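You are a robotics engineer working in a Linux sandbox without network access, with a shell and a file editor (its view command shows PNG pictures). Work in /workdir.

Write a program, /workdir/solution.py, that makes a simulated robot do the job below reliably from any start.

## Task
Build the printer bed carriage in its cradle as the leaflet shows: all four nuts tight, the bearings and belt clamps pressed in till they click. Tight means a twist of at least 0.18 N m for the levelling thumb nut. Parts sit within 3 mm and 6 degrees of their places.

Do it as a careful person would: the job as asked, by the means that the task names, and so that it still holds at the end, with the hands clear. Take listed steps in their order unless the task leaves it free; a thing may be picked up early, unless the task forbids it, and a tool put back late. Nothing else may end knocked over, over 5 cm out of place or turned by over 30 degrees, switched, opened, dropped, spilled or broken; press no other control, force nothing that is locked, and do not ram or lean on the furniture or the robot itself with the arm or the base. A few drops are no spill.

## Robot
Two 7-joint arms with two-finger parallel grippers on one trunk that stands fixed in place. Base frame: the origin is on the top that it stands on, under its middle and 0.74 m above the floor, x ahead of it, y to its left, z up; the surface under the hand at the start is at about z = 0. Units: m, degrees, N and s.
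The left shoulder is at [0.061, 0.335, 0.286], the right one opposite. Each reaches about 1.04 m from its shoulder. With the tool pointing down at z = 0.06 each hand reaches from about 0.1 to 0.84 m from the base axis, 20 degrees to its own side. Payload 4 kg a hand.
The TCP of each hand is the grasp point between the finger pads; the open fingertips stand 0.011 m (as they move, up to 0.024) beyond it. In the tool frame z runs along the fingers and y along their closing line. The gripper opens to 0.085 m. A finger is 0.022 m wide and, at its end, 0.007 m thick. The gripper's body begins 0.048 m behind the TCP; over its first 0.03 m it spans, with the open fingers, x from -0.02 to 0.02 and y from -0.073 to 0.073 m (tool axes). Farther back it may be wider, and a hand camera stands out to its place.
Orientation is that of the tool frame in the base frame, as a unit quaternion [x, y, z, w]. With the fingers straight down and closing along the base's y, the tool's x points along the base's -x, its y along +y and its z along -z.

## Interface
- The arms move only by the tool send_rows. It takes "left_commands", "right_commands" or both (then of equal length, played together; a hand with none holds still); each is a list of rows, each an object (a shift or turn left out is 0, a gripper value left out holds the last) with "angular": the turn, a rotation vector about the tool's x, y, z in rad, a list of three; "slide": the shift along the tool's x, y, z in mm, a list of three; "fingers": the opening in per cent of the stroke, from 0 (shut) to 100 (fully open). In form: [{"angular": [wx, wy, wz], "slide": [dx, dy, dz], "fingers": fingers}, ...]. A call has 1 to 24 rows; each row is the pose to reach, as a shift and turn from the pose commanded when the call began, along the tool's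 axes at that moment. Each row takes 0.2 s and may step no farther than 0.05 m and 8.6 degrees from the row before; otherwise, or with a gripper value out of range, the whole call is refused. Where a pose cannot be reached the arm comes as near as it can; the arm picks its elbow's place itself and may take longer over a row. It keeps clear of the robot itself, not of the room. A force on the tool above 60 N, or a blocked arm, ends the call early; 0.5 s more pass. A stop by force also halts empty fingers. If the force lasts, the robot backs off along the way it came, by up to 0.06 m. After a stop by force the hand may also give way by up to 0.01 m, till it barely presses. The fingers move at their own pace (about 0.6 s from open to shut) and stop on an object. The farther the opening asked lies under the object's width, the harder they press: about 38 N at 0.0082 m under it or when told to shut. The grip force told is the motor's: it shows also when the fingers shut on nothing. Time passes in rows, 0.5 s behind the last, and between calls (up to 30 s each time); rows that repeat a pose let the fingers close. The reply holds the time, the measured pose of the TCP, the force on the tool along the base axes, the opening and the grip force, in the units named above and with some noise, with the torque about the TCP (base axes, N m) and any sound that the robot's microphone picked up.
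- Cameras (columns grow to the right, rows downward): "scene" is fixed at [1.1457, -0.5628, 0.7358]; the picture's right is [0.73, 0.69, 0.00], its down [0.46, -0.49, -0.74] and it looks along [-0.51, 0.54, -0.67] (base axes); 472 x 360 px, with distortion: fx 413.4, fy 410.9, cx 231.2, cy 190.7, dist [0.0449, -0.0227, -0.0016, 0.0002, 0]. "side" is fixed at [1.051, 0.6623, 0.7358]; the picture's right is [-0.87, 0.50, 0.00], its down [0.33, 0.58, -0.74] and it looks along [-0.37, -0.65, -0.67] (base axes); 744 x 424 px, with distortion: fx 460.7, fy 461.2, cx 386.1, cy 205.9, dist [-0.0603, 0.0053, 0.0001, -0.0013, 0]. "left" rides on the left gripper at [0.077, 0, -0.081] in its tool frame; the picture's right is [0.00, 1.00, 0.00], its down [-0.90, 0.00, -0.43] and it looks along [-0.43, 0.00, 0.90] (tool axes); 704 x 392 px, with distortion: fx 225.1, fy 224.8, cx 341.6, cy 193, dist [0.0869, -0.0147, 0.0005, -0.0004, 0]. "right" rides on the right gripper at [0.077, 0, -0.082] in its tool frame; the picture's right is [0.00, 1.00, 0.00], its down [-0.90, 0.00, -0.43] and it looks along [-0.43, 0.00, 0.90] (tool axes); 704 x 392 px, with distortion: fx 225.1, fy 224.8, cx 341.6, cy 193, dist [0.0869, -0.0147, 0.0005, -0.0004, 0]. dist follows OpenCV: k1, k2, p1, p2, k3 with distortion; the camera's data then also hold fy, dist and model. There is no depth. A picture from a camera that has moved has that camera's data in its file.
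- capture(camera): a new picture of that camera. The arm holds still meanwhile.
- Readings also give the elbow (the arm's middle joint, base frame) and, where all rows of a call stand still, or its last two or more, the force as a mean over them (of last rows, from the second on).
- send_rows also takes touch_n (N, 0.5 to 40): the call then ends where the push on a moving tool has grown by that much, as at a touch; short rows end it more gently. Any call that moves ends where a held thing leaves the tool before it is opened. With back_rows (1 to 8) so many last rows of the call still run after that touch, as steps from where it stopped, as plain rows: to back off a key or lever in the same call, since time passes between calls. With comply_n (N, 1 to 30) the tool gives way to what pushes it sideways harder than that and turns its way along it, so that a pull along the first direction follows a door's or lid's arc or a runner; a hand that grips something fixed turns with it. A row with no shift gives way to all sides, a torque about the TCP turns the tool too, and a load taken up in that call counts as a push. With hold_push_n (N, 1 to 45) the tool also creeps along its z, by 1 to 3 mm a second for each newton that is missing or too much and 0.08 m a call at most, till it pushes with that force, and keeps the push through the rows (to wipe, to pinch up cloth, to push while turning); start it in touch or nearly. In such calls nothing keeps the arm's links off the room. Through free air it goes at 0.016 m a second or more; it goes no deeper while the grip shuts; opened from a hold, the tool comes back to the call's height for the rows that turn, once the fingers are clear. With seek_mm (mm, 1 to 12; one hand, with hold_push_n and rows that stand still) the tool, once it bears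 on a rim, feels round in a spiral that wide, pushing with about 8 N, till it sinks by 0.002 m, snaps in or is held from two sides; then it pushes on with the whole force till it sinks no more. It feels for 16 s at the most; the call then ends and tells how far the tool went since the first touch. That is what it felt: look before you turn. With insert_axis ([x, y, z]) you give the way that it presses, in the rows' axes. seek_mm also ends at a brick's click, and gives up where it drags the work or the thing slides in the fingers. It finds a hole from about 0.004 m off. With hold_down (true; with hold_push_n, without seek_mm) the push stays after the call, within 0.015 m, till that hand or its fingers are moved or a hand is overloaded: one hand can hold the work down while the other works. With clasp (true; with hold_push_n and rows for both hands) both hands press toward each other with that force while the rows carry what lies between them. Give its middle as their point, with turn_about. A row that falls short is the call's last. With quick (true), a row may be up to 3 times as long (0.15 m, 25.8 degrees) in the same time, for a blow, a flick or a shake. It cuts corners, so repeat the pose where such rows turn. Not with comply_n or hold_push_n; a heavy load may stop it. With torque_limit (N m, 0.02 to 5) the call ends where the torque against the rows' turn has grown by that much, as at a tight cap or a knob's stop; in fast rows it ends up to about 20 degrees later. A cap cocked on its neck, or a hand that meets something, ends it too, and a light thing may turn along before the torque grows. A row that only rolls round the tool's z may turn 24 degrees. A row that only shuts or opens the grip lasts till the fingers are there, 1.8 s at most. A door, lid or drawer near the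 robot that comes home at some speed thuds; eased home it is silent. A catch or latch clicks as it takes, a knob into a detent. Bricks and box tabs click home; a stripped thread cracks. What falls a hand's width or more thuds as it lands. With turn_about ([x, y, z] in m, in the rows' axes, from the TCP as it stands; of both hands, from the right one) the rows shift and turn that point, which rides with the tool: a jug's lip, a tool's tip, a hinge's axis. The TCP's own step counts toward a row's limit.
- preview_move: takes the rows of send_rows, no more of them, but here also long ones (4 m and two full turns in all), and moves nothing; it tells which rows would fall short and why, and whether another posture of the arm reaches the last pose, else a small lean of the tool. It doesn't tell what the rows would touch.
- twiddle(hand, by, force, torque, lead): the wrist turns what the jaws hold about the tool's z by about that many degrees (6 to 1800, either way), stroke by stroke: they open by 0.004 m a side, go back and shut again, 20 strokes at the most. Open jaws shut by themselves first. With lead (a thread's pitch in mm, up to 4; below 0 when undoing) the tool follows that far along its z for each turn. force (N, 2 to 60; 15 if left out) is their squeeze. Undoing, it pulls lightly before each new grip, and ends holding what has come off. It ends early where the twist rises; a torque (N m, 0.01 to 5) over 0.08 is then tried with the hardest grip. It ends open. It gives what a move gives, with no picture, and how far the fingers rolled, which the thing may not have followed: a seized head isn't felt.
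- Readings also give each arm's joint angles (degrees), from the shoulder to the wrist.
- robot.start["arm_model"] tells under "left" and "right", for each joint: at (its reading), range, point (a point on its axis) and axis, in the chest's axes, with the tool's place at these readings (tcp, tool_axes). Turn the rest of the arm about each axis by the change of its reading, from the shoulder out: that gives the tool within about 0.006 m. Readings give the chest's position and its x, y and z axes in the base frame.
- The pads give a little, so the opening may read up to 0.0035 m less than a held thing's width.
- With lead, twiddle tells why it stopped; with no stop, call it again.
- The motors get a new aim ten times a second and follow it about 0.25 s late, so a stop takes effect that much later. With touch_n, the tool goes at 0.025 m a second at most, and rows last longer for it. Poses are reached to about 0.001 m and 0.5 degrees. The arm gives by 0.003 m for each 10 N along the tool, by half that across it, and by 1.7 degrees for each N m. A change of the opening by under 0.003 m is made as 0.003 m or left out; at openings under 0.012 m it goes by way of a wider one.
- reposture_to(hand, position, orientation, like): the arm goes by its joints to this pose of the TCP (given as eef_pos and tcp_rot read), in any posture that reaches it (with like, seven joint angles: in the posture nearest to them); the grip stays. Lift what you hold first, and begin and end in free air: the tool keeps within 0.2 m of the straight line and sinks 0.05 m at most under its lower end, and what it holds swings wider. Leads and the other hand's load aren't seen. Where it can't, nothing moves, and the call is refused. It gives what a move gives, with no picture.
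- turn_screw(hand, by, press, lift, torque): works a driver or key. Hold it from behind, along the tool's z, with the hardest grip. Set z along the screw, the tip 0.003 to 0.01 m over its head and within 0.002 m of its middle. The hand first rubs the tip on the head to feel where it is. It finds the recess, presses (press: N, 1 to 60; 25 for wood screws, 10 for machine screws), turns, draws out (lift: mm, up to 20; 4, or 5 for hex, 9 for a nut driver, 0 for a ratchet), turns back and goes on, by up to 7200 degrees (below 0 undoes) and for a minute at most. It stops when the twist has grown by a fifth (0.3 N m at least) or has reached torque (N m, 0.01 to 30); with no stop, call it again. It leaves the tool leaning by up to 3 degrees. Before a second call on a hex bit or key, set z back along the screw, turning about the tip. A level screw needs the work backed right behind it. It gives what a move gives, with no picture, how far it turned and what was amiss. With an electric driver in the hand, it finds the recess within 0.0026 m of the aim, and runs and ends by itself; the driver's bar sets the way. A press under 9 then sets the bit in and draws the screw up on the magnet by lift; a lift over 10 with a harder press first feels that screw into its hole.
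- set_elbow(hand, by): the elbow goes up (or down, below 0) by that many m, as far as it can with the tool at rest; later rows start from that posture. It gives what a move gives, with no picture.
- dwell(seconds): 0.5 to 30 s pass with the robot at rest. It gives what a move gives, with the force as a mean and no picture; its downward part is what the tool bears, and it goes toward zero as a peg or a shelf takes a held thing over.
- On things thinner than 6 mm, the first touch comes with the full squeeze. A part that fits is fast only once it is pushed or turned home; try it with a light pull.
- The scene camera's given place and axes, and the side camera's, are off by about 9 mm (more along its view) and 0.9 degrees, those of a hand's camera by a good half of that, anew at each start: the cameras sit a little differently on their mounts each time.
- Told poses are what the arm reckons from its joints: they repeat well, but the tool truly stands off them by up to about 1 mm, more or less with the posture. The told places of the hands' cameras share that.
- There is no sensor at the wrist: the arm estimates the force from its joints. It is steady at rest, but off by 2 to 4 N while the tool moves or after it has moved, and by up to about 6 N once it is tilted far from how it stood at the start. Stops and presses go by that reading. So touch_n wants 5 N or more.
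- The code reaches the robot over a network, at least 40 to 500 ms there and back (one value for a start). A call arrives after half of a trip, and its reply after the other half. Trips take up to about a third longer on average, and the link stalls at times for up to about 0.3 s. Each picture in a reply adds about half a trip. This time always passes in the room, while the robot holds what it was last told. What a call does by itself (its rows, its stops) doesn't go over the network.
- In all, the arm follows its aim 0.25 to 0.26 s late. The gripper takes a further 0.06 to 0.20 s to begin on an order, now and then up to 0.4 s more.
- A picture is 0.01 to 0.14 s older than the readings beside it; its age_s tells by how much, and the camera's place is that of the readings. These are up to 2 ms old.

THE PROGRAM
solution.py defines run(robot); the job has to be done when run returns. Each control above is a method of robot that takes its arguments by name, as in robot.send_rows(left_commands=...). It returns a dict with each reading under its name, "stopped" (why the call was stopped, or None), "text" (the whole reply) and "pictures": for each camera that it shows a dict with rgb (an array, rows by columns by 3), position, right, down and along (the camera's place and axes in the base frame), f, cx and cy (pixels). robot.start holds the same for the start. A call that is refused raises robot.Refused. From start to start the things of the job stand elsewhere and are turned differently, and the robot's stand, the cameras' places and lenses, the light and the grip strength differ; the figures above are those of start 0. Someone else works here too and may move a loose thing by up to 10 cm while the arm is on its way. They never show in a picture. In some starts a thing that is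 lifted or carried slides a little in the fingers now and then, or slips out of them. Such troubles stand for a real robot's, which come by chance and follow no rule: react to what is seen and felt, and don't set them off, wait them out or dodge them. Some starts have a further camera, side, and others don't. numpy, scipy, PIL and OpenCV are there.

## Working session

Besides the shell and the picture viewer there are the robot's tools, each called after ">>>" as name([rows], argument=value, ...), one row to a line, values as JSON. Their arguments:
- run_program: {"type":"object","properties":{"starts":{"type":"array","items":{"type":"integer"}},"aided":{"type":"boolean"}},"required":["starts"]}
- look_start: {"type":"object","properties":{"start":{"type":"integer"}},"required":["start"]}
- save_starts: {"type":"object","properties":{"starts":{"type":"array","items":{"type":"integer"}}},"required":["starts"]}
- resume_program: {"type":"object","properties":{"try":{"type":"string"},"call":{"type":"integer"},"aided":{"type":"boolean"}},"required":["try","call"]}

Start 0 reads:
clock: 0.0
left_eef_pos: [0.4514, 0.087, 0.291]
left_tcp_rot: [0.001, 1.0, 0.0, 0.0]
left_force: [0.0, 0.0, 0.0]
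left_torque: [0.0, 0.0, 0.0]
left_width: 0.0852
left_grasp_force: 0.0
left_joint angles: [12.9, 24.5, -28.7, 81.6, 11.8, 76.9, 137.9]
left_elbow: [0.2279, 0.298, 0.6701]
right_eef_pos: [0.4673, -0.2771, 0.2738]
right_tcp_rot: [0.001, 1.0, 0.0, 0.0]
right_force: [0.0, 0.0, 0.0]
right_torque: [0.0, 0.0, 0.0]
right_width: 0.0852
right_grasp_force: 0.0
right_joint angles: [-39.8, 39.7, -83.1, 92.4, 39.6, 83.8, 133.5]
right_elbow: [0.2562, -0.5069, 0.6141]
chest position: [-0.0001, 0.0001, 0.2858]
chest axes: [[1.0, -0.0002, 0.0], [0.0002, 1.0, 0.0], [0.0, 0.0, 1.0]]
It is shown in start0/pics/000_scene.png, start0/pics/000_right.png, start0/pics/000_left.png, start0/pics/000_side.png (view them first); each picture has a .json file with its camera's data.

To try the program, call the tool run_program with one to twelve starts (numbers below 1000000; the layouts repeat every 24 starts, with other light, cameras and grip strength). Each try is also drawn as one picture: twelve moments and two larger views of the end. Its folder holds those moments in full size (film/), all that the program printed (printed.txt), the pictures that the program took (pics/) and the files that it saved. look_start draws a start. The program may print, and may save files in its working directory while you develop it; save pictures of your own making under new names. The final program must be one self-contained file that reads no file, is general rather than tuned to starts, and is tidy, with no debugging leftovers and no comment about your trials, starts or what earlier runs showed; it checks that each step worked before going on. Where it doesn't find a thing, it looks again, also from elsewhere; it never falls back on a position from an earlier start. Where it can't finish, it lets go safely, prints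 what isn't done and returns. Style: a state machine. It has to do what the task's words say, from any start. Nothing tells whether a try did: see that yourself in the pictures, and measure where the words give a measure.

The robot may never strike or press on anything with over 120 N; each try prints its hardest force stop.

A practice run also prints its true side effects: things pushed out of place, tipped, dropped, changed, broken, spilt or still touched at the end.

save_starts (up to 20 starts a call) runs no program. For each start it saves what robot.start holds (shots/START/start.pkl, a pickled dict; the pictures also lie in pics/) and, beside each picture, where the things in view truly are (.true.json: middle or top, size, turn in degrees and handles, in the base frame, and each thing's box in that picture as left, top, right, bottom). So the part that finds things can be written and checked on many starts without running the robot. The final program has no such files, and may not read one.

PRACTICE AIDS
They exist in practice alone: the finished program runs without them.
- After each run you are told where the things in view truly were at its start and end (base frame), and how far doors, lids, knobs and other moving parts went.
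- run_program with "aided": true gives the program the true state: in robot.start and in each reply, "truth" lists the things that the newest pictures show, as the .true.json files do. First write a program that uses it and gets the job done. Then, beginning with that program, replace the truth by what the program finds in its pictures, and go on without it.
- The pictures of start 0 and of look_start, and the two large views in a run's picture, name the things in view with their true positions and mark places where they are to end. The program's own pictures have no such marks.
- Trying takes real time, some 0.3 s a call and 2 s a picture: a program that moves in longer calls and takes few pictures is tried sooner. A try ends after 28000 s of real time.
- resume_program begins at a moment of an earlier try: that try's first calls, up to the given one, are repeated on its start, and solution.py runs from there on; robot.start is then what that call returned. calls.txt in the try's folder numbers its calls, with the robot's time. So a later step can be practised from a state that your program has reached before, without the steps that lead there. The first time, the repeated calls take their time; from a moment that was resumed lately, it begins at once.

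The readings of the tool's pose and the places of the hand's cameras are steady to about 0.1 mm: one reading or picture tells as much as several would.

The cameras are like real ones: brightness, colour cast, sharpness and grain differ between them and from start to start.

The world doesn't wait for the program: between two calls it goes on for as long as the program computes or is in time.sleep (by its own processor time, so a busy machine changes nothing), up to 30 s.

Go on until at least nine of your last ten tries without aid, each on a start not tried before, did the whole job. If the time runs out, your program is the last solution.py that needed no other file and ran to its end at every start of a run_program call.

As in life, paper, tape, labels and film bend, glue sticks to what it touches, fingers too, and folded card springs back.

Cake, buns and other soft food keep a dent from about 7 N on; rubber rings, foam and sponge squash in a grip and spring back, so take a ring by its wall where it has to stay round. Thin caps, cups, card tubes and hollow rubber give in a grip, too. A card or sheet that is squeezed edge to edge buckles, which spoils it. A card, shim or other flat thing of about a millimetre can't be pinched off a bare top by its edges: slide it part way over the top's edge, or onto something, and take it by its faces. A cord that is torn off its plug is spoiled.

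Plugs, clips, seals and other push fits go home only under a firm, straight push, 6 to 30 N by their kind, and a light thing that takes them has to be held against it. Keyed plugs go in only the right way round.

```bash
cd /workdir; ls -laR . | head -60; cat start0/pics/*.json; nproc; free -g; python3 -c "import cv2, numpy, scipy; print(cv2.__version__, numpy.__version__, scipy.__version__)"
```

```text
.:
total 16
drwxr-xr-x  4 agent agent 4096 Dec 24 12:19 .
drwxr-xr-x 22 root  root  4096 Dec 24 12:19 ..
drwxr-xr-x  2 agent agent 4096 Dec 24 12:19 pics
drwxr-xr-x  3 agent agent 4096 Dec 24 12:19 start0

./pics:
total 8
drwxr-xr-x 2 agent agent 4096 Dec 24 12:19 .
drwxr-xr-x 4 agent agent 4096 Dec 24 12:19 ..

./start0:
total 12
drwxr-xr-x 3 agent agent 4096 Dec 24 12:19 .
drwxr-xr-x 4 agent agent 4096 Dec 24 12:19 ..
drwxr-xr-x 2 agent agent 4096 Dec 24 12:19 pics

./start0/pics:
total 1704
drwxr-xr-x 2 agent agent   4096 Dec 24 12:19 .
drwxr-xr-x 3 agent agent   4096 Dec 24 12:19 ..
-rw-r--r-- 1 agent agent    275 Jan  1  1970 000_left.json
-rw-r--r-- 1 agent agent 434848 Jan  1  1970 000_left.png
-rw-r--r-- 1 agent agent    276 Jan  1  1970 000_right.json
-rw-r--r-- 1 agent agent 453964 Jan  1  1970 000_right.png
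-rw-r--r-- 1 agent agent    274 Jan  1  1970 000_scene.json
-rw-r--r-- 1 agent agent 287908 Jan  1  1970 000_scene.png
-rw-r--r-- 1 agent agent    275 Jan  1  1970 000_side.json
-rw-r--r-- 1 agent agent 534553 Jan  1  1970 000_side.png
{"position": [0.3736, 0.0863, 0.3725], "right": [0.0012, 1.0, -0.0012], "down": [0.9031, -0.0006, 0.4294], "along": [0.4294, -0.0016, -0.9031], "f": 225.1, "cx": 341.6, "cy": 193.0, "fy": 224.8, "dist": [0.0869, -0.0147, 0.0005, -0.0004, 0], "model": "radial", "age_s": 0.11}{"position": [0.3911, -0.2773, 0.3558], "right": [0.0022, 1.0, -0.0012], "down": [0.9034, -0.0014, 0.4289], "along": [0.4289, -0.002, -0.9034], "f": 225.1, "cx": 341.6, "cy": 193.0, "fy": 224.8, "dist": [0.0869, -0.0147, 0.0005, -0.0004, 0], "model": "radial", "age_s": 0.099}{"position": [1.1457, -0.5628, 0.7358], "right": [0.726, 0.6877, 0.0], "down": [0.4622, -0.488, -0.7404], "along": [-0.5092, 0.5376, -0.6721], "f": 413.4, "cx": 231.2, "cy": 190.7, "fy": 410.9, "dist": [0.0449, -0.0227, -0.0016, 0.0002, 0], "model": "radial", "age_s": 0.12}{"position": [1.051, 0.6623, 0.7358], "right": [-0.8686, 0.4955, 0.0], "down": [0.3319, 0.5818, -0.7426], "along": [-0.3679, -0.645, -0.6698], "f": 460.7, "cx": 386.1, "cy": 205.9, "fy": 461.2, "dist": [-0.0603, 0.0053, 0.0001, -0.0013, 0], "model": "radial", "age_s": 0.104}2
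               total        used        free      shared  buff/cache   available
Mem:               3           0           3           0           0           3
Swap:              0           0           0
4.12.0 2.3.5 1.16.1
```

View /workdir/start0/pics/000_scene.png

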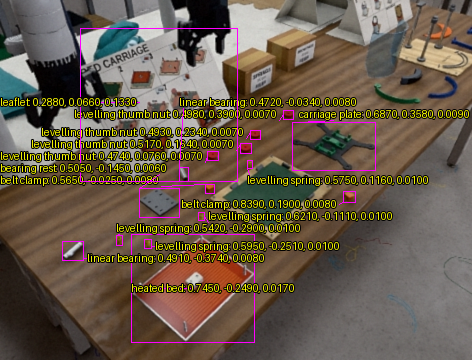

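View /workdir/start0/pics/000_right.png

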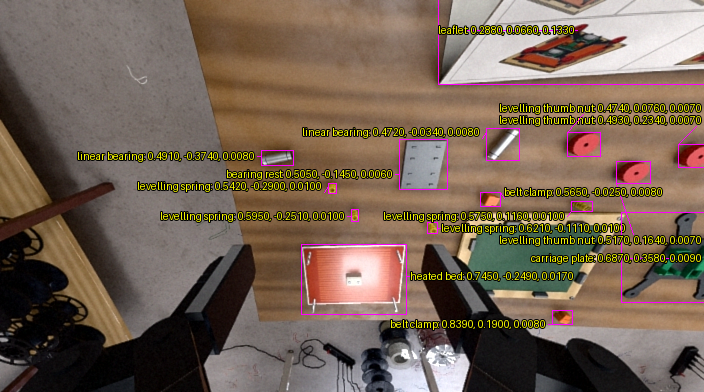

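View /workdir/start0/pics/000_left.png

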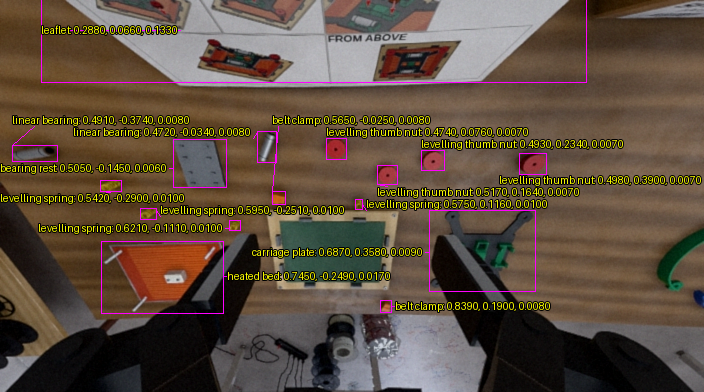

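View /workdir/start0/pics/000_side.png

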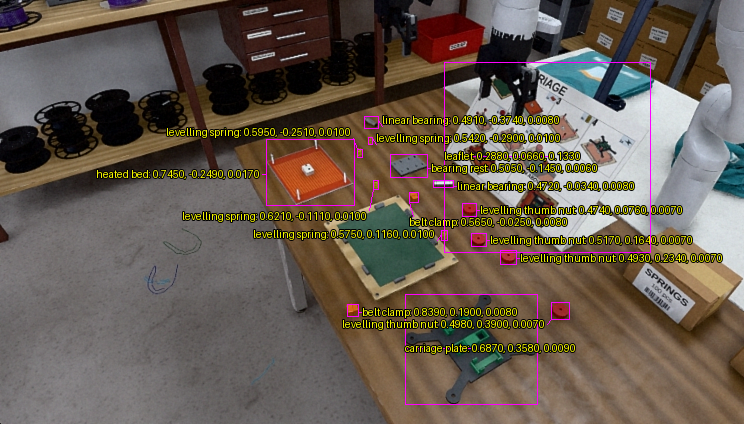

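>>> save_starts(starts=[0,1,2,3,4,5,6,7,8,9,10,11])

```text
shots/0: start.pkl, pics/000_scene.true.json, pics/000_right.true.json, pics/000_left.true.json, pics/000_side.true.json
shots/1: start.pkl, pics/000_scene.true.json, pics/000_right.true.json, pics/000_left.true.json, pics/000_side.true.json
shots/2: start.pkl, pics/000_scene.true.json, pics/000_right.true.json, pics/000_left.true.json, pics/000_side.true.json
shots/3: start.pkl, pics/000_scene.true.json, pics/000_right.true.json, pics/000_left.true.json, pics/000_side.true.json
shots/4: start.pkl, pics/000_scene.true.json, pics/000_right.true.json, pics/000_left.true.json, pics/000_side.true.json
shots/5: start.pkl, pics/000_scene.true.json, pics/000_right.true.json, pics/000_left.true.json, pics/000_side.true.json
shots/6: start.pkl, pics/000_scene.true.json, pics/000_right.true.json, pics/000_left.true.json, pics/000_side.true.json
shots/7: start.pkl, pics/000_scene.true.json, pics/000_right.true.json, pics/000_left.true.json, pics/000_side.true.json
shots/8: start.pkl, pics/000_scene.true.json, pics/000_right.true.json, pics/000_left.true.json, pics/000_side.true.json
shots/9: start.pkl, pics/000_scene.true.json, pics/000_right.true.json, pics/000_left.true.json, pics/000_side.true.json
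shots/10: start.pkl, pics/000_scene.true.json, pics/000_right.true.json, pics/000_left.true.json, pics/000_side.true.json
shots/11: start.pkl, pics/000_scene.true.json, pics/000_right.true.json, pics/000_left.true.json, pics/000_side.true.json
```

```bash
cd /workdir; ls -R shots/0; cat shots/0/pics/000_left.true.json; echo; python3 -c "
import pickle
d=pickle.load(open('shots/0/start.pkl','rb'))
for k,v in d.items():
    if k=='pictures':
        for c,p in v.items(): print(c,{a:(b.shape if a=='rgb' else b) for a,b in p.items()})
    else: print(k,v)
"
```

```text
shots/0:
pics
start.pkl

shots/0/pics:
000_left.json
000_left.png
000_left.true.json
000_right.json
000_right.png
000_right.true.json
000_scene.json
000_scene.png
000_scene.true.json
000_side.json
000_side.png
000_side.true.json
{"time_s": 0.0, "things": [{"name": "heated bed", "centre": [0.745, -0.249, 0.017], "size": [0.2, 0.156, 0.034], "yaw": 92.0, "tilt": 0, "foot_top_z": [0.0, 0.034], "box": [101, 241, 223, 313]}, {"name": "levelling spring", "centre": [0.621, -0.111, 0.01], "size": [0.012, 0.012, 0.02], "yaw": -41.0, "tilt": 0, "foot_top_z": [0.0, 0.02], "box": [229, 220, 240, 230]}, {"name": "levelling spring", "centre": [0.575, 0.116, 0.01], "size": [0.012, 0.012, 0.02], "yaw": -86.0, "tilt": 0, "foot_top_z": [0.0, 0.02], "box": [355, 199, 362, 209]}, {"name": "levelling spring", "centre": [0.595, -0.251, 0.01], "size": [0.012, 0.012, 0.02], "yaw": 16.0, "tilt": 0, "foot_top_z": [0.0, 0.02], "box": [140, 208, 156, 219]}, {"name": "levelling spring", "centre": [0.542, -0.29, 0.01], "size": [0.012, 0.012, 0.02], "yaw": -25.0, "tilt": 0, "foot_top_z": [0.0, 0.02], "box": [100, 180, 121, 191]}, {"name": "carriage plate", "centre": [0.687, 0.358, 0.009], "size": [0.195, 0.151, 0.018], "yaw": 1.0, "tilt":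 0, "foot_top_z": [0.0, 0.018], "box": [429, 210, 535, 291]}, {"name": "levelling thumb nut", "centre": [0.493, 0.234, 0.007], "size": [0.031, 0.031, 0.013], "yaw": 101.0, "tilt": 0, "foot_top_z": [0.0, 0.013], "box": [421, 150, 444, 170]}, {"name": "levelling thumb nut", "centre": [0.474, 0.076, 0.007], "size": [0.031, 0.031, 0.013], "yaw": 55.0, "tilt": 0, "foot_top_z": [0.0, 0.013], "box": [326, 138, 346, 159]}, {"name": "levelling thumb nut", "centre": [0.498, 0.39, 0.007], "size": [0.031, 0.031, 0.013], "yaw": -35.0, "tilt": 0, "foot_top_z": [0.0, 0.013], "box": [519, 153, 546, 174]}, {"name": "levelling thumb nut", "centre": [0.517, 0.164, 0.007], "size": [0.031, 0.031, 0.013], "yaw": 167.0, "tilt": 0, "foot_top_z": [0.0, 0.013], "box": [377, 165, 397, 184]}, {"name": "linear bearing", "centre": [0.472, -0.034, 0.008], "size": [0.045, 0.015, 0.015], "yaw": 153.0, "tilt": 0, "foot_top_z": [0.0, 0.015], "box": [257, 131, 276, 162]}, {"name": "belt clamp", "centre": [0.839, 0.19, 0.008], "size": [0.018, 0.016, 0.02], "yaw": 72.0, "tilt": 90, "foot_top_z": [0.0, 0.016], "box": [380, 300, 391, 312]}, {"name": "linear bearing", "centre": [0.491, -0.374, 0.008], "size": [0.045, 0.015, 0.015], "yaw": 101.0, "tilt": 0, "foot_top_z": [0.0, 0.015], "box": [12, 145, 57, 161]}, {"name": "belt clamp", "centre": [0.565, -0.025, 0.008], "size": [0.018, 0.016, 0.02], "yaw": -10.0, "tilt": 90, "foot_top_z": [0.0, 0.016], "box": [272, 191, 285, 204]}, {"name": "leaflet", "centre": [0.288, 0.066, 0.133], "size": [0.42, 0.193, 0.265], "yaw": 91.0, "tilt": 0, "foot_top_z": [0.0, 0.265], "box": [41, -19, 586, 82]}, {"name": "bearing rest", "centre": [0.505, -0.145, 0.006], "size": [0.06, 0.08, 0.012], "yaw": 90.0, "tilt": 0, "foot_top_z": [0.0, 0.012], "box": [173, 139, 226, 187]}]}
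stopped None
text clock: 0.0
left_eef_pos: [0.4514, 0.087, 0.291]
left_tcp_rot: [0.001, 1.0, 0.0, 0.0]
left_force: [0.0, 0.0, 0.0]
left_torque: [0.0, 0.0, 0.0]
left_width: 0.0852
left_grasp_force: 0.0
left_joint angles: [12.9, 24.5, -28.7, 81.6, 11.8, 76.9, 137.9]
left_elbow: [0.2279, 0.298, 0.6701]
right_eef_pos: [0.4673, -0.2771, 0.2738]
right_tcp_rot: [0.001, 1.0, 0.0, 0.0]
right_force: [0.0, 0.0, 0.0]
right_torque: [0.0, 0.0, 0.0]
right_width: 0.0852
right_grasp_force: 0.0
right_joint angles: [-39.8, 39.7, -83.1, 92.4, 39.6, 83.8, 133.5]
right_elbow: [0.2562, -0.5069, 0.6141]
chest position: [-0.0001, 0.0001, 0.2858]
chest axes: [[1.0, -0.0002, 0.0], [0.0002, 1.0, 0.0], [0.0, 0.0, 1.0]]
clock 0.0
left_eef_pos [0.4514, 0.087, 0.291]
left_tcp_rot [0.001, 1.0, 0.0, 0.0]
left_force [0.0, 0.0, 0.0]
left_torque [0.0, 0.0, 0.0]
left_width 0.0852
left_grasp_force 0.0
left_joint angles [12.9, 24.5, -28.7, 81.6, 11.8, 76.9, 137.9]
left_elbow [0.2279, 0.298, 0.6701]
right_eef_pos [0.4673, -0.2771, 0.2738]
right_tcp_rot [0.001, 1.0, 0.0, 0.0]
right_force [0.0, 0.0, 0.0]
right_torque [0.0, 0.0, 0.0]
right_width 0.0852
right_grasp_force 0.0
right_joint angles [-39.8, 39.7, -83.1, 92.4, 39.6, 83.8, 133.5]
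right_elbow [0.2562, -0.5069, 0.6141]
chest position [-0.0001, 0.0001, 0.2858]
chest axes [[1.0, -0.0002, 0.0], [0.0002, 1.0, 0.0], [0.0, 0.0, 1.0]]
scene {'position': array([ 1.1457, -0.5628,  0.7358]), 'right': array([0.726 , 0.6877, 0.    ]), 'down': array([ 0.4622, -0.488 , -0.7404]), 'along': array([-0.5092,  0.5376, -0.6721]), 'f': 413.4, 'cx': 231.2, 'cy': 190.7, 'fy': 410.9, 'dist': array([ 0.0449, -0.0227, -0.0016,  0.0002,  0.    ]), 'model': 'radial', 'age_s': 0.12, 'rgb': (360, 472, 3)}
right {'position': array([ 0.3911, -0.2773,  0.3558]), 'right': array([ 0.0022,  1.    , -0.0012]), 'down': array([ 0.9034, -0.0014,  0.4289]), 'along': array([ 0.4289, -0.002 , -0.9034]), 'f': 225.1, 'cx': 341.6, 'cy': 193.0, 'fy': 224.8, 'dist': array([ 0.0869, -0.0147,  0.0005, -0.0004,  0.    ]), 'model': 'radial', 'age_s': 0.099, 'rgb': (392, 704, 3)}
left {'position': array([0.3736, 0.0863, 0.3725]), 'right': array([ 0.0012,  1.    , -0.0012]), 'down': array([ 9.031e-01, -6.000e-04,  4.294e-01]), 'along': array([ 0.4294, -0.0016, -0.9031]), 'f': 225.1, 'cx': 341.6, 'cy': 193.0, 'fy': 224.8, 'dist': array([ 0.0869, -0.0147,  0.0005, -0.0004,  0.    ]), 'model': 'radial', 'age_s': 0.11, 'rgb': (392, 704, 3)}
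side {'position': array([1.051 , 0.6623, 0.7358]), 'right': array([-0.8686,  0.4955,  0.    ]), 'down': array([ 0.3319,  0.5818, -0.7426]), 'along': array([-0.3679, -0.645 , -0.6698]), 'f': 460.7, 'cx': 386.1, 'cy': 205.9, 'fy': 461.2, 'dist': array([-0.0603,  0.0053,  0.0001, -0.0013,  0.    ]), 'model': 'radial', 'age_s': 0.104, 'rgb': (424, 744, 3)}
arm_model {'left': {'at': [12.91, 24.45, -28.75, 81.61, 11.79, 76.93, 137.9], 'range': [[-175.0, 175.0], [-126.0, 126.0], [-175.0, 175.0], [2.0, 145.0], [-175.0, 175.0], [-117.0, 117.0], [-175.0, 175.0]], 'point': [[0.06, 0.33, -0.1283], [0.0612, 0.3352, 0.0], [0.1475, 0.322, 0.1915], [0.2284, 0.2977, 0.3843], [0.375, 0.1567, 0.3384], [0.4514, 0.0873, 0.3145], [0.4513, 0.0872, 0.147]], 'axis': [[0.0, 0.0, -1.0], [0.2233, 0.9747, 0.0], [0.4035, -0.0925, 0.9103], [0.6226, 0.7568, -0.1991], [0.7222, -0.6536, -0.2262], [0.671, 0.7415, 0.0], [-0.0001, 0.0, -1.0]], 'slides': [False, False, False, False, False, False, False], 'tcp': [0.4512, 0.0872, 0.005], 'tool_axes': [[-1.0, 0.0008, 0.0001], [0.0008, 1.0, 0.0], [-0.0001, 0.0, -1.0]]}, 'right': {'at': [-39.78, 39.72, -83.11, 92.38, 39.62, 83.81, 133.47], 'range': [[-175.0, 175.0], [-126.0, 126.0], [-175.0, 175.0], [2.0, 145.0], [-175.0, 175.0], [-117.0, 117.0], [-175.0, 175.0]], 'point': [[0.06, -0.33, -0.1283], [0.0566, -0.3341, 0.0], [0.1558, -0.425, 0.1619], [0.2559, -0.5074, 0.3277], [0.3954, -0.3535, 0.3092], [0.4679, -0.2771, 0.2977], [0.4676, -0.277, 0.1302]], 'axis': [[0.0, 0.0, 1.0], [0.6398, 0.7685, 0.0], [-0.4911, 0.4089, -0.7692], [-0.5101, 0.5807, 0.6344], [-0.6851, -0.7203, 0.1085], [-0.7245, 0.6892, 0.0006], [0.0009, 0.0, 1.0]], 'slides': [False, False, False, False, False, False, False], 'tcp': [0.4675, -0.277, -0.0118], 'tool_axes': [[-1.0, 0.0017, 0.0009], [0.0017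, 1.0, 0.0], [-0.0009, 0.0, -1.0]]}}
```

>>> save_starts(starts=[12,13,14,15,16,17,18,19,20,21,22,23])

```text
shots/12: start.pkl, pics/000_scene.true.json, pics/000_right.true.json, pics/000_left.true.json, pics/000_side.true.json
shots/13: start.pkl, pics/000_scene.true.json, pics/000_right.true.json, pics/000_left.true.json, pics/000_side.true.json
shots/14: start.pkl, pics/000_scene.true.json, pics/000_right.true.json, pics/000_left.true.json, pics/000_side.true.json
shots/15: start.pkl, pics/000_scene.true.json, pics/000_right.true.json, pics/000_left.true.json, pics/000_side.true.json
shots/16: start.pkl, pics/000_scene.true.json, pics/000_right.true.json, pics/000_left.true.json, pics/000_side.true.json
shots/17: start.pkl, pics/000_scene.true.json, pics/000_right.true.json, pics/000_left.true.json, pics/000_side.true.json
shots/18: start.pkl, pics/000_scene.true.json, pics/000_right.true.json, pics/000_left.true.json, pics/000_side.true.json
shots/19: start.pkl, pics/000_scene.true.json, pics/000_right.true.json, pics/000_left.true.json, pics/000_side.true.json
shots/20: start.pkl, pics/000_scene.true.json, pics/000_right.true.json, pics/000_left.true.json, pics/000_side.true.json
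shots/21: start.pkl, pics/000_scene.true.json, pics/000_right.true.json, pics/000_left.true.json, pics/000_side.true.json
shots/22: start.pkl, pics/000_scene.true.json, pics/000_right.true.json, pics/000_left.true.json, pics/000_side.true.json
shots/23: start.pkl, pics/000_scene.true.json, pics/000_right.true.json, pics/000_left.true.json, pics/000_side.true.json
```

```bash
cd /workdir; mkdir -p dev v; cat > dev/truth.py <<'E'
import json,glob
def truth(s):
    T={}
    for f in glob.glob(f'/workdir/shots/{s}/pics/*.true.json'):
        for t in json.load(open(f))['things']:
            T[(t['name'],tuple(t['centre']))]=t
    return [T[k] for k in sorted(T)]
if __name__=='__main__':
    import pickle
    for s in range(24):
        d=pickle.load(open(f'/workdir/shots/{s}/start.pkl','rb'))
        print('==',s,{c:(p['rgb'].shape[:2],p['f']) for c,p in d['pictures'].items()},d['left_eef_pos'],d['right_eef_pos'],d['chest position'])
        if s<5:
          for t in truth(s): print('  ',t['name'],t['centre'],t['size'],t['yaw'],t['tilt'],t['foot_top_z'],{k:v for k,v in t.items() if k not in('name','centre','size','yaw','tilt','foot_top_z','box')})
E
python3 dev/truth.py; python3 -c "
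from PIL import Image
import glob
for c in ['scene','left']:
    W,H=(480,360) if c=='scene' else (640,360)
    im=Image.new('RGB',(W*3,H*4))
    for s in range(12):
        im.paste(Image.open(f'shots/{s}/pics/000_{c}.png').resize((W,H)),((s%3)*W,(s//3)*H))
    im.save(f'v/m_{c}.png')
"
```

```text
== 0 {'scene': ((360, 472), 413.4), 'right': ((392, 704), 225.1), 'left': ((392, 704), 225.1), 'side': ((424, 744), 460.7)} [0.4514, 0.087, 0.291] [0.4673, -0.2771, 0.2738] [-0.0001, 0.0001, 0.2858]
   bearing rest [0.505, -0.145, 0.006] [0.06, 0.08, 0.012] 90.0 0 [0.0, 0.012] {}
   belt clamp [0.565, -0.025, 0.008] [0.018, 0.016, 0.02] -10.0 90 [0.0, 0.016] {}
   belt clamp [0.839, 0.19, 0.008] [0.018, 0.016, 0.02] 72.0 90 [0.0, 0.016] {}
   carriage plate [0.687, 0.358, 0.009] [0.195, 0.151, 0.018] 1.0 0 [0.0, 0.018] {}
   heated bed [0.745, -0.249, 0.017] [0.2, 0.156, 0.034] 92.0 0 [0.0, 0.034] {}
   leaflet [0.288, 0.066, 0.133] [0.42, 0.193, 0.265] 91.0 0 [0.0, 0.265] {}
   levelling spring [0.542, -0.29, 0.01] [0.012, 0.012, 0.02] -25.0 0 [0.0, 0.02] {}
   levelling spring [0.575, 0.116, 0.01] [0.012, 0.012, 0.02] -86.0 0 [0.0, 0.02] {}
   levelling spring [0.595, -0.251, 0.01] [0.012, 0.012, 0.02] 16.0 0 [0.0, 0.02] {}
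   levelling spring [0.621, -0.111, 0.01] [0.012, 0.012, 0.02] -41.0 0 [0.0, 0.02] {}
   levelling thumb nut [0.474, 0.076, 0.007] [0.031, 0.031, 0.013] 55.0 0 [0.0, 0.013] {}
   levelling thumb nut [0.493, 0.234, 0.007] [0.031, 0.031, 0.013] 101.0 0 [0.0, 0.013] {}
   levelling thumb nut [0.498, 0.39, 0.007] [0.031, 0.031, 0.013] -35.0 0 [0.0, 0.013] {}
   levelling thumb nut [0.517, 0.164, 0.007] [0.031, 0.031, 0.013] 167.0 0 [0.0, 0.013] {}
   linear bearing [0.472, -0.034, 0.008] [0.045, 0.015, 0.015] 153.0 0 [0.0, 0.015] {}
   linear bearing [0.491, -0.374, 0.008] [0.045, 0.015, 0.015] 101.0 0 [0.0, 0.015] {}
== 1 {'scene': ((360, 472), 458.9), 'right': ((392, 704), 225.1), 'left': ((392, 704), 225.1), 'side': ((424, 744), 548.7)} [0.4533, 0.0757, 0.3487] [0.444, -0.3135, 0.282] [-0.0001, -0.0, 0.2856]
   bearing rest [0.555, -0.295, 0.006] [0.06, 0.08, 0.012] 90.0 0 [0.0, 0.012] {}
   belt clamp [0.47, -0.15, 0.008] [0.018, 0.016, 0.02] 128.0 90 [0.0, 0.016] {}
   belt clamp [0.676, 0.174, 0.008] [0.018, 0.016, 0.02] -43.0 90 [0.0, 0.016] {}
   carriage plate [0.819, 0.166, 0.009] [0.195, 0.151, 0.018] 90.0 0 [0.0, 0.018] {}
   heated bed [0.749, -0.397, 0.017] [0.2, 0.156, 0.034] -1.0 0 [0.0, 0.034] {}
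   leaflet [0.334, -0.075, 0.133] [0.42, 0.193, 0.265] 90.0 0 [0.0, 0.265] {}
   levelling spring [0.449, -0.33, 0.01] [0.012, 0.012, 0.02] 16.0 0 [0.0, 0.02] {}
   levelling spring [0.525, -0.349, 0.01] [0.012, 0.012, 0.02] 124.0 0 [0.0, 0.02] {}
   levelling spring [0.624, -0.308, 0.01] [0.012, 0.012, 0.02] 102.0 0 [0.0, 0.02] {}
   levelling spring [0.732, -0.532, 0.01] [0.012, 0.012, 0.02] -65.0 0 [0.0, 0.02] {}
   levelling thumb nut [0.56, -0.047, 0.007] [0.031, 0.031, 0.013] 29.0 0 [0.0, 0.013] {}
   levelling thumb nut [0.604, -0.142, 0.007] [0.031, 0.031, 0.013] 63.0 0 [0.0, 0.013] {}
   levelling thumb nut [0.689, 0.094, 0.007] [0.031, 0.031, 0.013] -45.0 0 [0.0, 0.013] {}
   levelling thumb nut [0.691, 0.344, 0.007] [0.031, 0.031, 0.013] 138.0 0 [0.0, 0.013] {}
   linear bearing [0.54, -0.119, 0.008] [0.045, 0.015, 0.015] 161.0 0 [0.0, 0.015] {}
   linear bearing [0.689, -0.142, 0.018] [0.045, 0.015, 0.015] 142.0 0 [0.01, 0.025] {}
== 2 {'scene': ((360, 472), 424.3), 'right': ((392, 704), 225.1), 'left': ((392, 704), 225.1), 'side': ((424, 744), 553.3)} [0.4752, 0.2636, 0.2689] [0.4518, -0.0844, 0.2388] [0.0, 0.0001, 0.2858]
   bearing rest [0.455, -0.145, 0.006] [0.06, 0.08, 0.012] 90.0 0 [0.0, 0.012] {}
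   belt clamp [0.549, 0.448, 0.008] [0.018, 0.016, 0.02] -47.0 90 [0.0, 0.016] {}
   belt clamp [0.714, 0.209, 0.008] [0.018, 0.016, 0.02] 64.0 90 [0.0, 0.016] {}
   carriage plate [0.709, 0.357, 0.009] [0.195, 0.151, 0.018] -6.0 0 [0.0, 0.018] {}
   heated bed [0.686, -0.161, 0.017] [0.2, 0.156, 0.034] 92.0 0 [0.0, 0.034] {}
   leaflet [0.265, 0.083, 0.133] [0.42, 0.193, 0.265] 86.0 0 [0.0, 0.265] {}
   levelling spring [0.371, -0.213, 0.01] [0.012, 0.012, 0.02] 155.0 0 [0.0, 0.02] {}
   levelling spring [0.523, -0.014, 0.01] [0.012, 0.012, 0.02] 179.0 0 [0.0, 0.02] {}
   levelling spring [0.543, -0.146, 0.01] [0.012, 0.012, 0.02] 163.0 0 [0.0, 0.02] {}
   levelling spring [0.58, -0.115, 0.01] [0.012, 0.012, 0.02] 68.0 0 [0.0, 0.02] {}
   levelling thumb nut [0.452, 0.451, 0.007] [0.031, 0.031, 0.013] 102.0 0 [0.0, 0.013] {}
   levelling thumb nut [0.513, 0.386, 0.007] [0.031, 0.031, 0.013] -122.0 0 [0.0, 0.013] {}
   levelling thumb nut [0.553, 0.25, 0.007] [0.031, 0.031, 0.013] -105.0 0 [0.0, 0.013] {}
   levelling thumb nut [0.663, 0.222, 0.007] [0.031, 0.031, 0.013] -166.0 0 [0.0, 0.013] {}
   linear bearing [0.487, 0.276, 0.008] [0.045, 0.015, 0.015] -166.0 0 [0.0, 0.015] {}
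   linear bearing [0.488, 0.17, 0.008] [0.045, 0.015, 0.015] 46.0 0 [0.0, 0.015] {}
== 3 {'scene': ((360, 472), 393.8), 'right': ((392, 704), 225.1), 'left': ((392, 704), 225.1), 'side': ((424, 744), 461.4)} [0.4371, 0.1438, 0.2543] [0.4606, -0.289, 0.2588] [-0.0, -0.0001, 0.2859]
   bearing rest [0.505, -0.245, 0.006] [0.06, 0.08, 0.012] 90.0 0 [0.0, 0.012] {}
   belt clamp [0.447, 0.347, 0.008] [0.018, 0.016, 0.02] -88.0 90 [0.0, 0.016] {}
   belt clamp [0.515, 0.218, 0.008] [0.018, 0.016, 0.02] -78.0 90 [0.0, 0.016] {}
   carriage plate [0.722, 0.193, 0.009] [0.195, 0.151, 0.018] -7.0 0 [0.0, 0.018] {}
   heated bed [0.762, -0.301, 0.017] [0.2, 0.156, 0.034] 99.0 0 [0.0, 0.034] {}
   leaflet [0.292, -0.027, 0.133] [0.42, 0.193, 0.265] 89.0 0 [0.0, 0.265] {}
   levelling spring [0.499, -0.328, 0.01] [0.012, 0.012, 0.02] -110.0 0 [0.0, 0.02] {}
   levelling spring [0.533, -0.013, 0.01] [0.012, 0.012, 0.02] 179.0 0 [0.0, 0.02] {}
   levelling spring [0.584, 0.035, 0.01] [0.012, 0.012, 0.02] 130.0 0 [0.0, 0.02] {}
   levelling spring [0.747, -0.162, 0.01] [0.012, 0.012, 0.02] -67.0 0 [0.0, 0.02] {}
   levelling thumb nut [0.465, -0.11, 0.007] [0.031, 0.031, 0.013] 132.0 0 [0.0, 0.013] {}
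   levelling thumb nut [0.487, -0.002, 0.007] [0.031, 0.031, 0.013] 95.0 0 [0.0, 0.013] {}
   levelling thumb nut [0.792, 0.343, 0.007] [0.031, 0.031, 0.013] -63.0 0 [0.0, 0.013] {}
   levelling thumb nut [0.806, 0.002, 0.007] [0.031, 0.031, 0.013] 175.0 0 [0.0, 0.013] {}
   linear bearing [0.575, -0.121, 0.008] [0.045, 0.015, 0.015] 91.0 0 [0.0, 0.015] {}
   linear bearing [0.604, -0.305, 0.008] [0.045, 0.015, 0.015] 104.0 0 [0.0, 0.015] {}
== 4 {'scene': ((360, 472), 506.7), 'right': ((392, 704), 225.1), 'left': ((392, 704), 225.1), 'side': ((424, 744), 489.0)} [0.4103, 0.209, 0.3369] [0.4281, -0.1686, 0.3048] [-0.0, 0.0002, 0.2859]
   bearing rest [0.555, -0.245, 0.006] [0.06, 0.08, 0.012] 90.0 0 [0.0, 0.012] {}
   belt clamp [0.468, 0.353, 0.008] [0.018, 0.016, 0.02] -130.0 90 [0.0, 0.016] {}
   belt clamp [0.645, 0.182, 0.008] [0.018, 0.016, 0.02] -157.0 90 [0.0, 0.016] {}
   carriage plate [0.776, 0.22, 0.009] [0.195, 0.151, 0.018] 73.0 0 [0.0, 0.018] {}
   heated bed [0.782, -0.268, 0.017] [0.2, 0.156, 0.034] 91.0 0 [0.0, 0.034] {}
   leaflet [0.346, -0.073, 0.133] [0.42, 0.193, 0.265] 87.0 0 [0.0, 0.265] {}
   levelling spring [0.561, 0.125, 0.01] [0.012, 0.012, 0.02] -142.0 0 [0.0, 0.02] {}
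   levelling spring [0.587, 0.04, 0.01] [0.012, 0.012, 0.02] -173.0 0 [0.0, 0.02] {}
   levelling spring [0.646, -0.339, 0.01] [0.012, 0.012, 0.02] 139.0 0 [0.0, 0.02] {}
   levelling spring [0.663, -0.301, 0.01] [0.012, 0.012, 0.02] 173.0 0 [0.0, 0.02] {}
   levelling thumb nut [0.504, 0.213, 0.007] [0.031, 0.031, 0.013] -160.0 0 [0.0, 0.013] {}
   levelling thumb nut [0.518, 0.049, 0.007] [0.031, 0.031, 0.013] 111.0 0 [0.0, 0.013] {}
   levelling thumb nut [0.58, 0.229, 0.007] [0.031, 0.031, 0.013] -164.0 0 [0.0, 0.013] {}
   levelling thumb nut [0.611, 0.291, 0.007] [0.031, 0.031, 0.013] 121.0 0 [0.0, 0.013] {}
   linear bearing [0.538, -0.153, 0.008] [0.045, 0.015, 0.015] -19.0 0 [0.0, 0.015] {}
   linear bearing [0.554, -0.01, 0.008] [0.045, 0.015, 0.015] 87.0 0 [0.0, 0.015] {}
== 5 {'scene': ((360, 472), 434.1), 'right': ((392, 704), 225.1), 'left': ((392, 704), 225.1), 'side': ((424, 744), 553.3)} [0.4231, 0.18, 0.3382] [0.4234, -0.1789, 0.3108] [-0.0, 0.0001, 0.2856]
== 6 {'scene': ((360, 472), 399.4), 'right': ((392, 704), 225.1), 'left': ((392, 704), 225.1), 'side': ((424, 744), 553.3)} [0.4828, 0.2497, 0.2614] [0.4179, -0.1916, 0.3424] [-0.0001, -0.0001, 0.2858]
== 7 {'scene': ((360, 472), 409.8), 'right': ((392, 704), 225.1), 'left': ((392, 704), 225.1), 'side': ((424, 744), 481.4)} [0.5387, -0.0705, 0.3193] [0.0645, -0.8009, 0.2384] [-0.0001, -0.0002, 0.2857]
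== 8 {'scene': ((360, 472), 491.8), 'right': ((392, 704), 225.1), 'left': ((392, 704), 225.1), 'side': ((424, 744), 439.3)} [0.4377, 0.1402, 0.3072] [0.4763, -0.2632, 0.2929] [0.0001, -0.0002, 0.2858]
== 9 {'scene': ((360, 472), 389.2), 'right': ((392, 704), 225.1), 'left': ((392, 704), 225.1), 'side': ((424, 744), 447.1)} [0.4976, 0.2998, 0.2492] [0.4406, -0.1324, 0.3125] [0.0001, 0.0001, 0.2859]
== 10 {'scene': ((360, 472), 506.7), 'right': ((392, 704), 225.1), 'left': ((392, 704), 225.1), 'side': ((424, 744), 553.3)} [0.4357, 0.1459, 0.2763] [0.4825, -0.2499, 0.2514] [-0.0001, -0.0001, 0.2856]
== 11 {'scene': ((360, 472), 410.6), 'right': ((392, 704), 225.1), 'left': ((392, 704), 225.1), 'side': ((424, 744), 553.3)} [0.4201, 0.1865, 0.3161] [0.4341, -0.1521, 0.3336] [0.0001, -0.0001, 0.2859]
== 12 {'scene': ((360, 472), 437.2), 'right': ((392, 704), 225.1), 'left': ((392, 704), 225.1), 'side': ((424, 744), 449.6)} [0.4771, 0.2593, 0.2605] [0.4315, -0.1588, 0.34] [0.0, -0.0, 0.2859]
== 13 {'scene': ((360, 472), 427.0), 'right': ((392, 704), 225.1), 'left': ((392, 704), 225.1), 'side': ((424, 744), 503.2)} [0.4448, 0.1175, 0.3046] [0.4902, -0.2344, 0.325] [-0.0001, -0.0001, 0.2858]
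== 14 {'scene': ((360, 472), 376.5), 'right': ((392, 704), 225.1), 'left': ((392, 704), 225.1), 'side': ((424, 744), 553.3)} [0.4515, 0.0862, 0.2521] [0.4898, -0.2356, 0.2484] [-0.0002, 0.0001, 0.2858]
== 15 {'scene': ((360, 472), 450.3), 'right': ((392, 704), 225.1), 'left': ((392, 704), 225.1), 'side': ((424, 744), 483.1)} [0.4479, 0.1036, 0.2727] [0.4726, -0.2683, 0.2687] [-0.0, -0.0, 0.286]
== 16 {'scene': ((360, 472), 419.3), 'right': ((392, 704), 225.1), 'left': ((392, 704), 225.1), 'side': ((424, 744), 505.0)} [0.4408, 0.1306, 0.2866] [0.4871, -0.2405, 0.2931] [0.0002, -0.0001, 0.2859]
== 17 {'scene': ((360, 472), 435.8), 'right': ((392, 704), 225.1), 'left': ((392, 704), 225.1), 'side': ((424, 744), 452.6)} [0.5363, 0.0849, 0.3019] [0.4715, -0.2726, 0.3136] [0.0, 0.0001, 0.2857]
== 18 {'scene': ((360, 472), 366.3), 'right': ((392, 704), 225.1), 'left': ((392, 704), 225.1), 'side': ((424, 744), 464.7)} [0.4245, 0.176, 0.3166] [0.476, -0.2627, 0.2552] [0.0, -0.0001, 0.2858]
== 19 {'scene': ((360, 472), 369.9), 'right': ((392, 704), 225.1), 'left': ((392, 704), 225.1), 'side': ((424, 744), 423.6)} [0.3683, 0.0759, 0.3288] [0.4534, -0.3005, 0.2464] [0.0001, -0.0, 0.2859]
== 20 {'scene': ((360, 472), 468.1), 'right': ((392, 704), 225.1), 'left': ((392, 704), 225.1), 'side': ((424, 744), 497.7)} [0.4204, 0.1863, 0.343] [0.4903, -0.2349, 0.3109] [0.0001, -0.0, 0.2857]
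== 21 {'scene': ((360, 472), 385.8), 'right': ((392, 704), 225.1), 'left': ((392, 704), 225.1), 'side': ((424, 744), 541.1)} [0.5178, 0.1645, 0.2454] [0.4231, -0.1806, 0.3199] [0.0001, 0.0002, 0.2858]
== 22 {'scene': ((360, 472), 393.3), 'right': ((392, 704), 225.1), 'left': ((392, 704), 225.1), 'side': ((424, 744), 398.4)} [0.4372, 0.1414, 0.3342] [0.4803, -0.2539, 0.2566] [0.0001, 0.0, 0.2858]
== 23 {'scene': ((360, 472), 392.0), 'right': ((392, 704), 225.1), 'left': ((392, 704), 225.1), 'side': ((424, 744), 484.6)} [0.4841, 0.2472, 0.3138] [0.4346, -0.1501, 0.3254] [-0.0002, 0.0002, 0.2858]
```

View /workdir/v/m_scene.png

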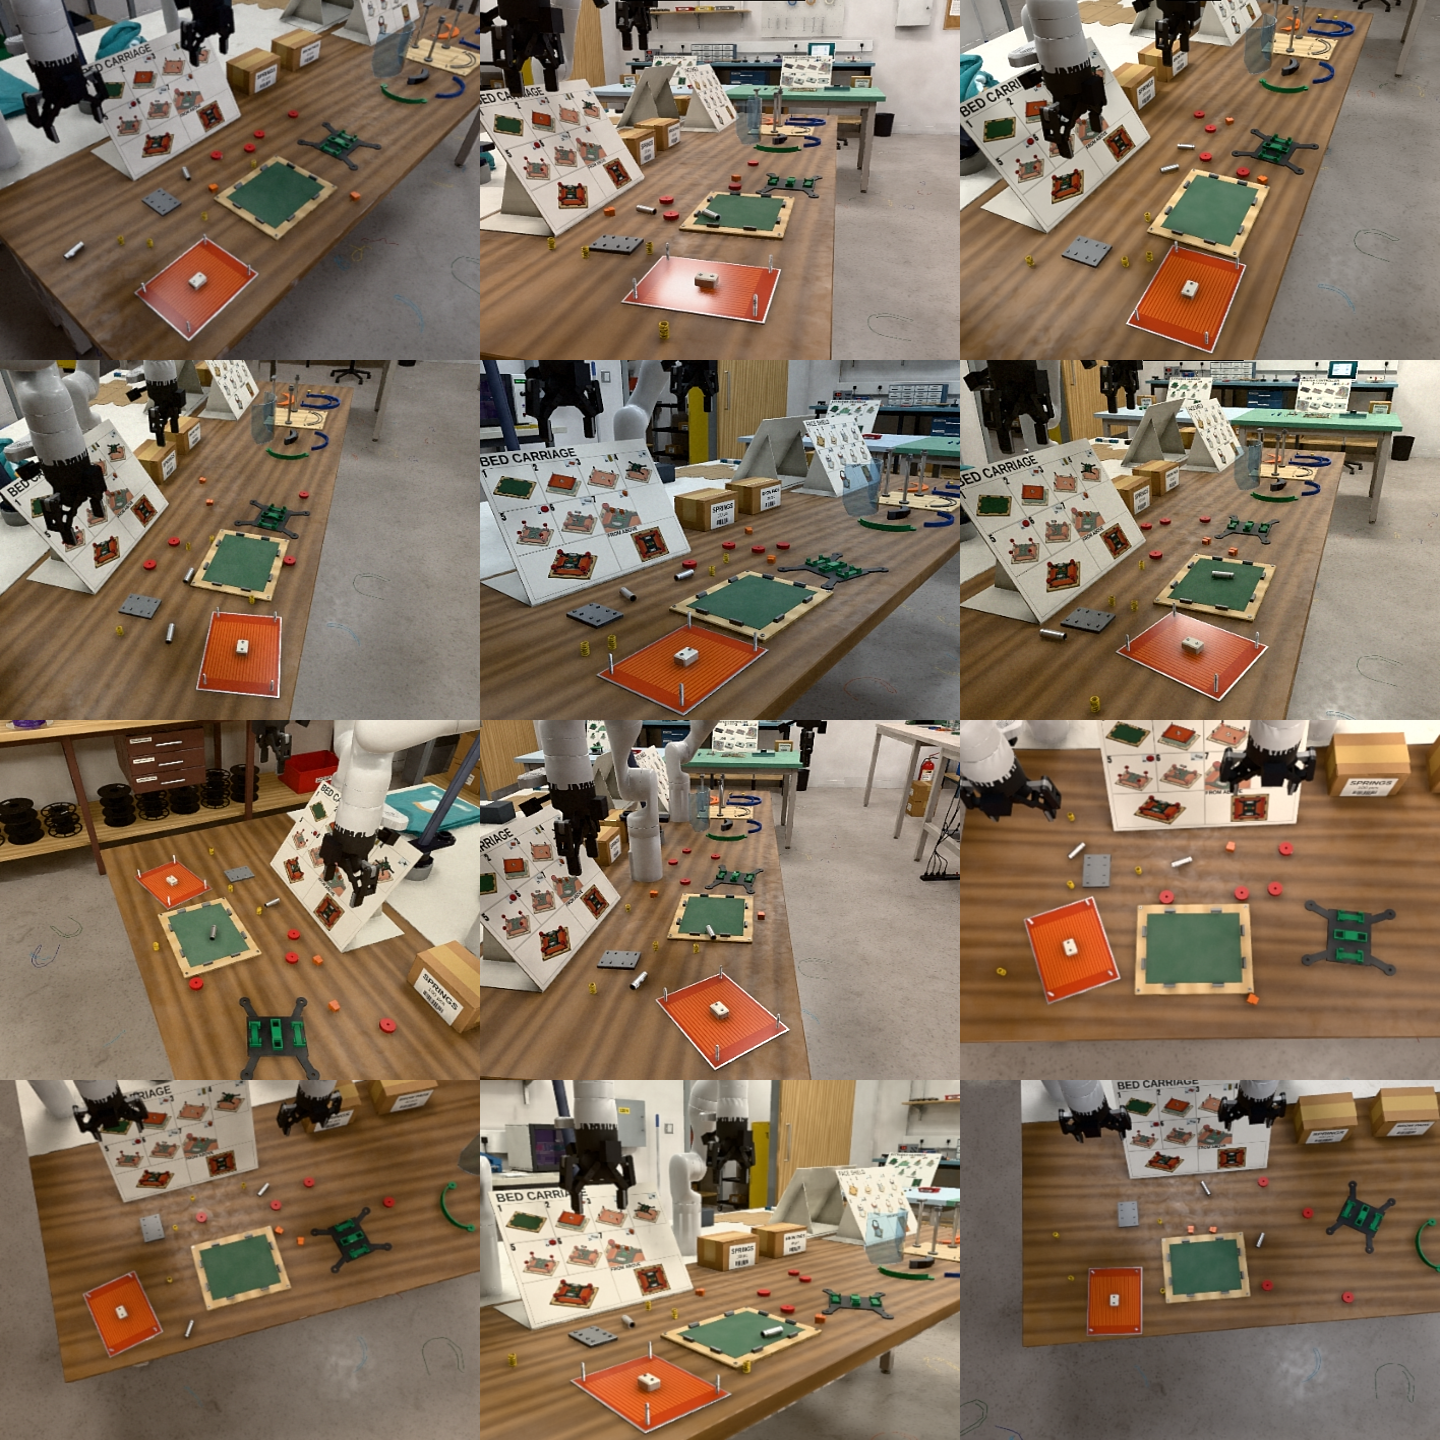

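>>> look_start(start=7)

```text
clock: 0.0
left_eef_pos: [0.5387, -0.0705, 0.3193]
left_tcp_rot: [0.0, 1.0, 0.0, 0.0]
left_force: [0.0, 0.0, 0.0]
left_torque: [0.0, 0.0, 0.0]
left_width: 0.0853
left_grasp_force: 0.0
left_joint angles: [40.8, 48.8, 4.0, 29.1, -3.1, 102.2, 141.2]
left_elbow: [0.3029, 0.127, 0.563]
right_eef_pos: [0.0645, -0.8009, 0.2384]
right_tcp_rot: [0.0, 1.0, 0.0, 0.0]
right_force: [0.0, 0.0, 0.0]
right_torque: [0.0, 0.0, 0.0]
right_width: 0.0853
right_grasp_force: 0.0
right_joint angles: [-86.8, 25.2, 4.3, 87.0, -2.0, 67.9, -88.6]
right_elbow: [0.0652, -0.51, 0.666]
chest position: [-0.0001, -0.0002, 0.2857]
chest axes: [[1.0, 0.0, 0.0], [0.0, 1.0, 0.0], [0.0, 0.0, 1.0]]
pictures: runs/003_start7/pics/000_scene.png, runs/003_start7/pics/000_right.png, runs/003_start7/pics/000_left.png, runs/003_start7/pics/000_side.png
```

```bash
cd /workdir; cat > dev/plot.py <<'E'
from truth import truth
import numpy as np, cv2, pickle
W=480;H=300;S=400
im=np.full((H*6,W*4,3),255,np.uint8)
col={'bearing rest':(120,120,120),'belt clamp':(0,140,255),'carriage plate':(0,120,0),'heated bed':(0,60,220),'leaflet':(200,200,200),'levelling spring':(0,200,200),'levelling thumb nut':(0,0,255),'linear bearing':(255,0,0)}
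for s in range(24):
    ox,oy=(s%4)*W,(s//4)*H
    P=lambda x,y:(int(ox+W/2+y*S),int(oy+(x-0.2)*S))
    cv2.rectangle(im,(ox,oy),(ox+W-1,oy+H-1),(0,0,0),1)
    cv2.putText(im,str(s),(ox+5,oy+20),0,.6,(0,0,0),1)
    T=truth(s)
    print(s,len(T),[ (t['name'][:8],t['centre'][:2],t['yaw']) for t in T if t['name'] in('heated bed','carriage plate')], [(t['name'],t['centre'],t['tilt']) for t in T if t['foot_top_z'][0]>0.001 or t['tilt']!=(90 if t['name']=='belt clamp' else 0)], [t['name'] for t in T if t['name'] not in col])
    for t in T:
        a=np.radians(t['yaw']);u=np.array([np.cos(a),np.sin(a)]);v=np.array([-u[1],u[0]]);c=np.array(t['centre'][:2])
        pts=[P(*(c+i*u*t['size'][0]/2+j*v*t['size'][1]/2)) for i,j in((1,1),(1,-1),(-1,-1),(-1,1))]
        cv2.polylines(im,[np.array(pts)],True,col.get(t['name'],(0,0,0)),2)
    cv2.line(im,P(0.2,0),P(0.95,0),(220,220,220),1)
cv2.imwrite('/workdir/v/layouts.png',im)
E
cd dev; python3 plot.py
```

```text
0 16 [('carriage', [0.687, 0.358], 1.0), ('heated b', [0.745, -0.249], 92.0)] [] []
1 16 [('carriage', [0.819, 0.166], 90.0), ('heated b', [0.749, -0.397], -1.0)] [('linear bearing', [0.689, -0.142, 0.018], 0)] []
2 16 [('carriage', [0.709, 0.357], -6.0), ('heated b', [0.686, -0.161], 92.0)] [] []
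3 16 [('carriage', [0.722, 0.193], -7.0), ('heated b', [0.762, -0.301], 99.0)] [] []
4 16 [('carriage', [0.776, 0.22], 73.0), ('heated b', [0.782, -0.268], 91.0)] [] []
5 16 [('carriage', [0.72, 0.32], 92.0), ('heated b', [0.764, -0.263], -15.0)] [('linear bearing', [0.743, -0.013, 0.018], 0)] []
6 16 [('carriage', [0.663, 0.359], 67.0), ('heated b', [0.709, -0.235], -74.0)] [('linear bearing', [0.679, 0.035, 0.018], 0)] []
7 16 [('carriage', [0.335, -0.322], -99.0), ('heated b', [0.331, -0.945], 129.0)] [('linear bearing', [0.292, -0.685, 0.017], 3)] []
8 16 [('carriage', [0.618, 0.352], 82.0), ('heated b', [0.637, -0.24], 20.0)] [] []
9 16 [('carriage', [0.744, 0.405], -81.0), ('heated b', [0.783, -0.279], 11.0)] [] ['small stock carton']
10 16 [('carriage', [0.73, 0.262], -56.0), ('heated b', [0.74, -0.341], -1.0)] [('linear bearing', [0.744, -0.056, 0.018], 0)] []
11 16 [('carriage', [0.572, 0.551], 148.0), ('heated b', [0.769, -0.197], 176.0)] [] []
12 16 [('carriage', [0.735, 0.473], -96.0), ('heated b', [0.746, -0.2], 102.0)] [('linear bearing', [0.639, 0.1, 0.018], 0)] []
13 16 [('carriage', [0.753, 0.178], 146.0), ('heated b', [0.734, -0.333], 0.0)] [] []
14 16 [('carriage', [0.766, 0.293], 176.0), ('heated b', [0.705, -0.277], -158.0)] [] []
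15 16 [('carriage', [0.721, 0.254], 106.0), ('heated b', [0.77, -0.295], -95.0)] [('linear bearing', [0.716, 0.03, 0.018], 0)] []
16 16 [('carriage', [0.668, 0.233], 18.0), ('heated b', [0.709, -0.363], 78.0)] [] []
17 16 [('carriage', [0.629, 0.175], 12.0), ('heated b', [0.71, -0.448], 90.0)] [] []
18 16 [('carriage', [0.77, 0.286], -149.0), ('heated b', [0.726, -0.258], -167.0)] [] []
19 16 [('carriage', [0.747, 0.144], -11.0), ('heated b', [0.769, -0.35], 93.0)] [('linear bearing', [0.596, -0.197, 0.017], 0)] []
20 16 [('carriage', [0.634, 0.209], 94.0), ('heated b', [0.678, -0.325], 2.0)] [] []
21 16 [('carriage', [0.761, 0.293], 82.0), ('heated b', [0.718, -0.383], 85.0)] [('linear bearing', [0.784, 0.046, 0.017], 0)] []
22 16 [('carriage', [0.712, 0.354], -85.0), ('heated b', [0.711, -0.228], 97.0)] [('linear bearing', [0.382, -0.181, 0.012], 12)] []
23 16 [('carriage', [0.701, 0.286], 104.0), ('heated b', [0.702, -0.28], 18.0)] [] []
```

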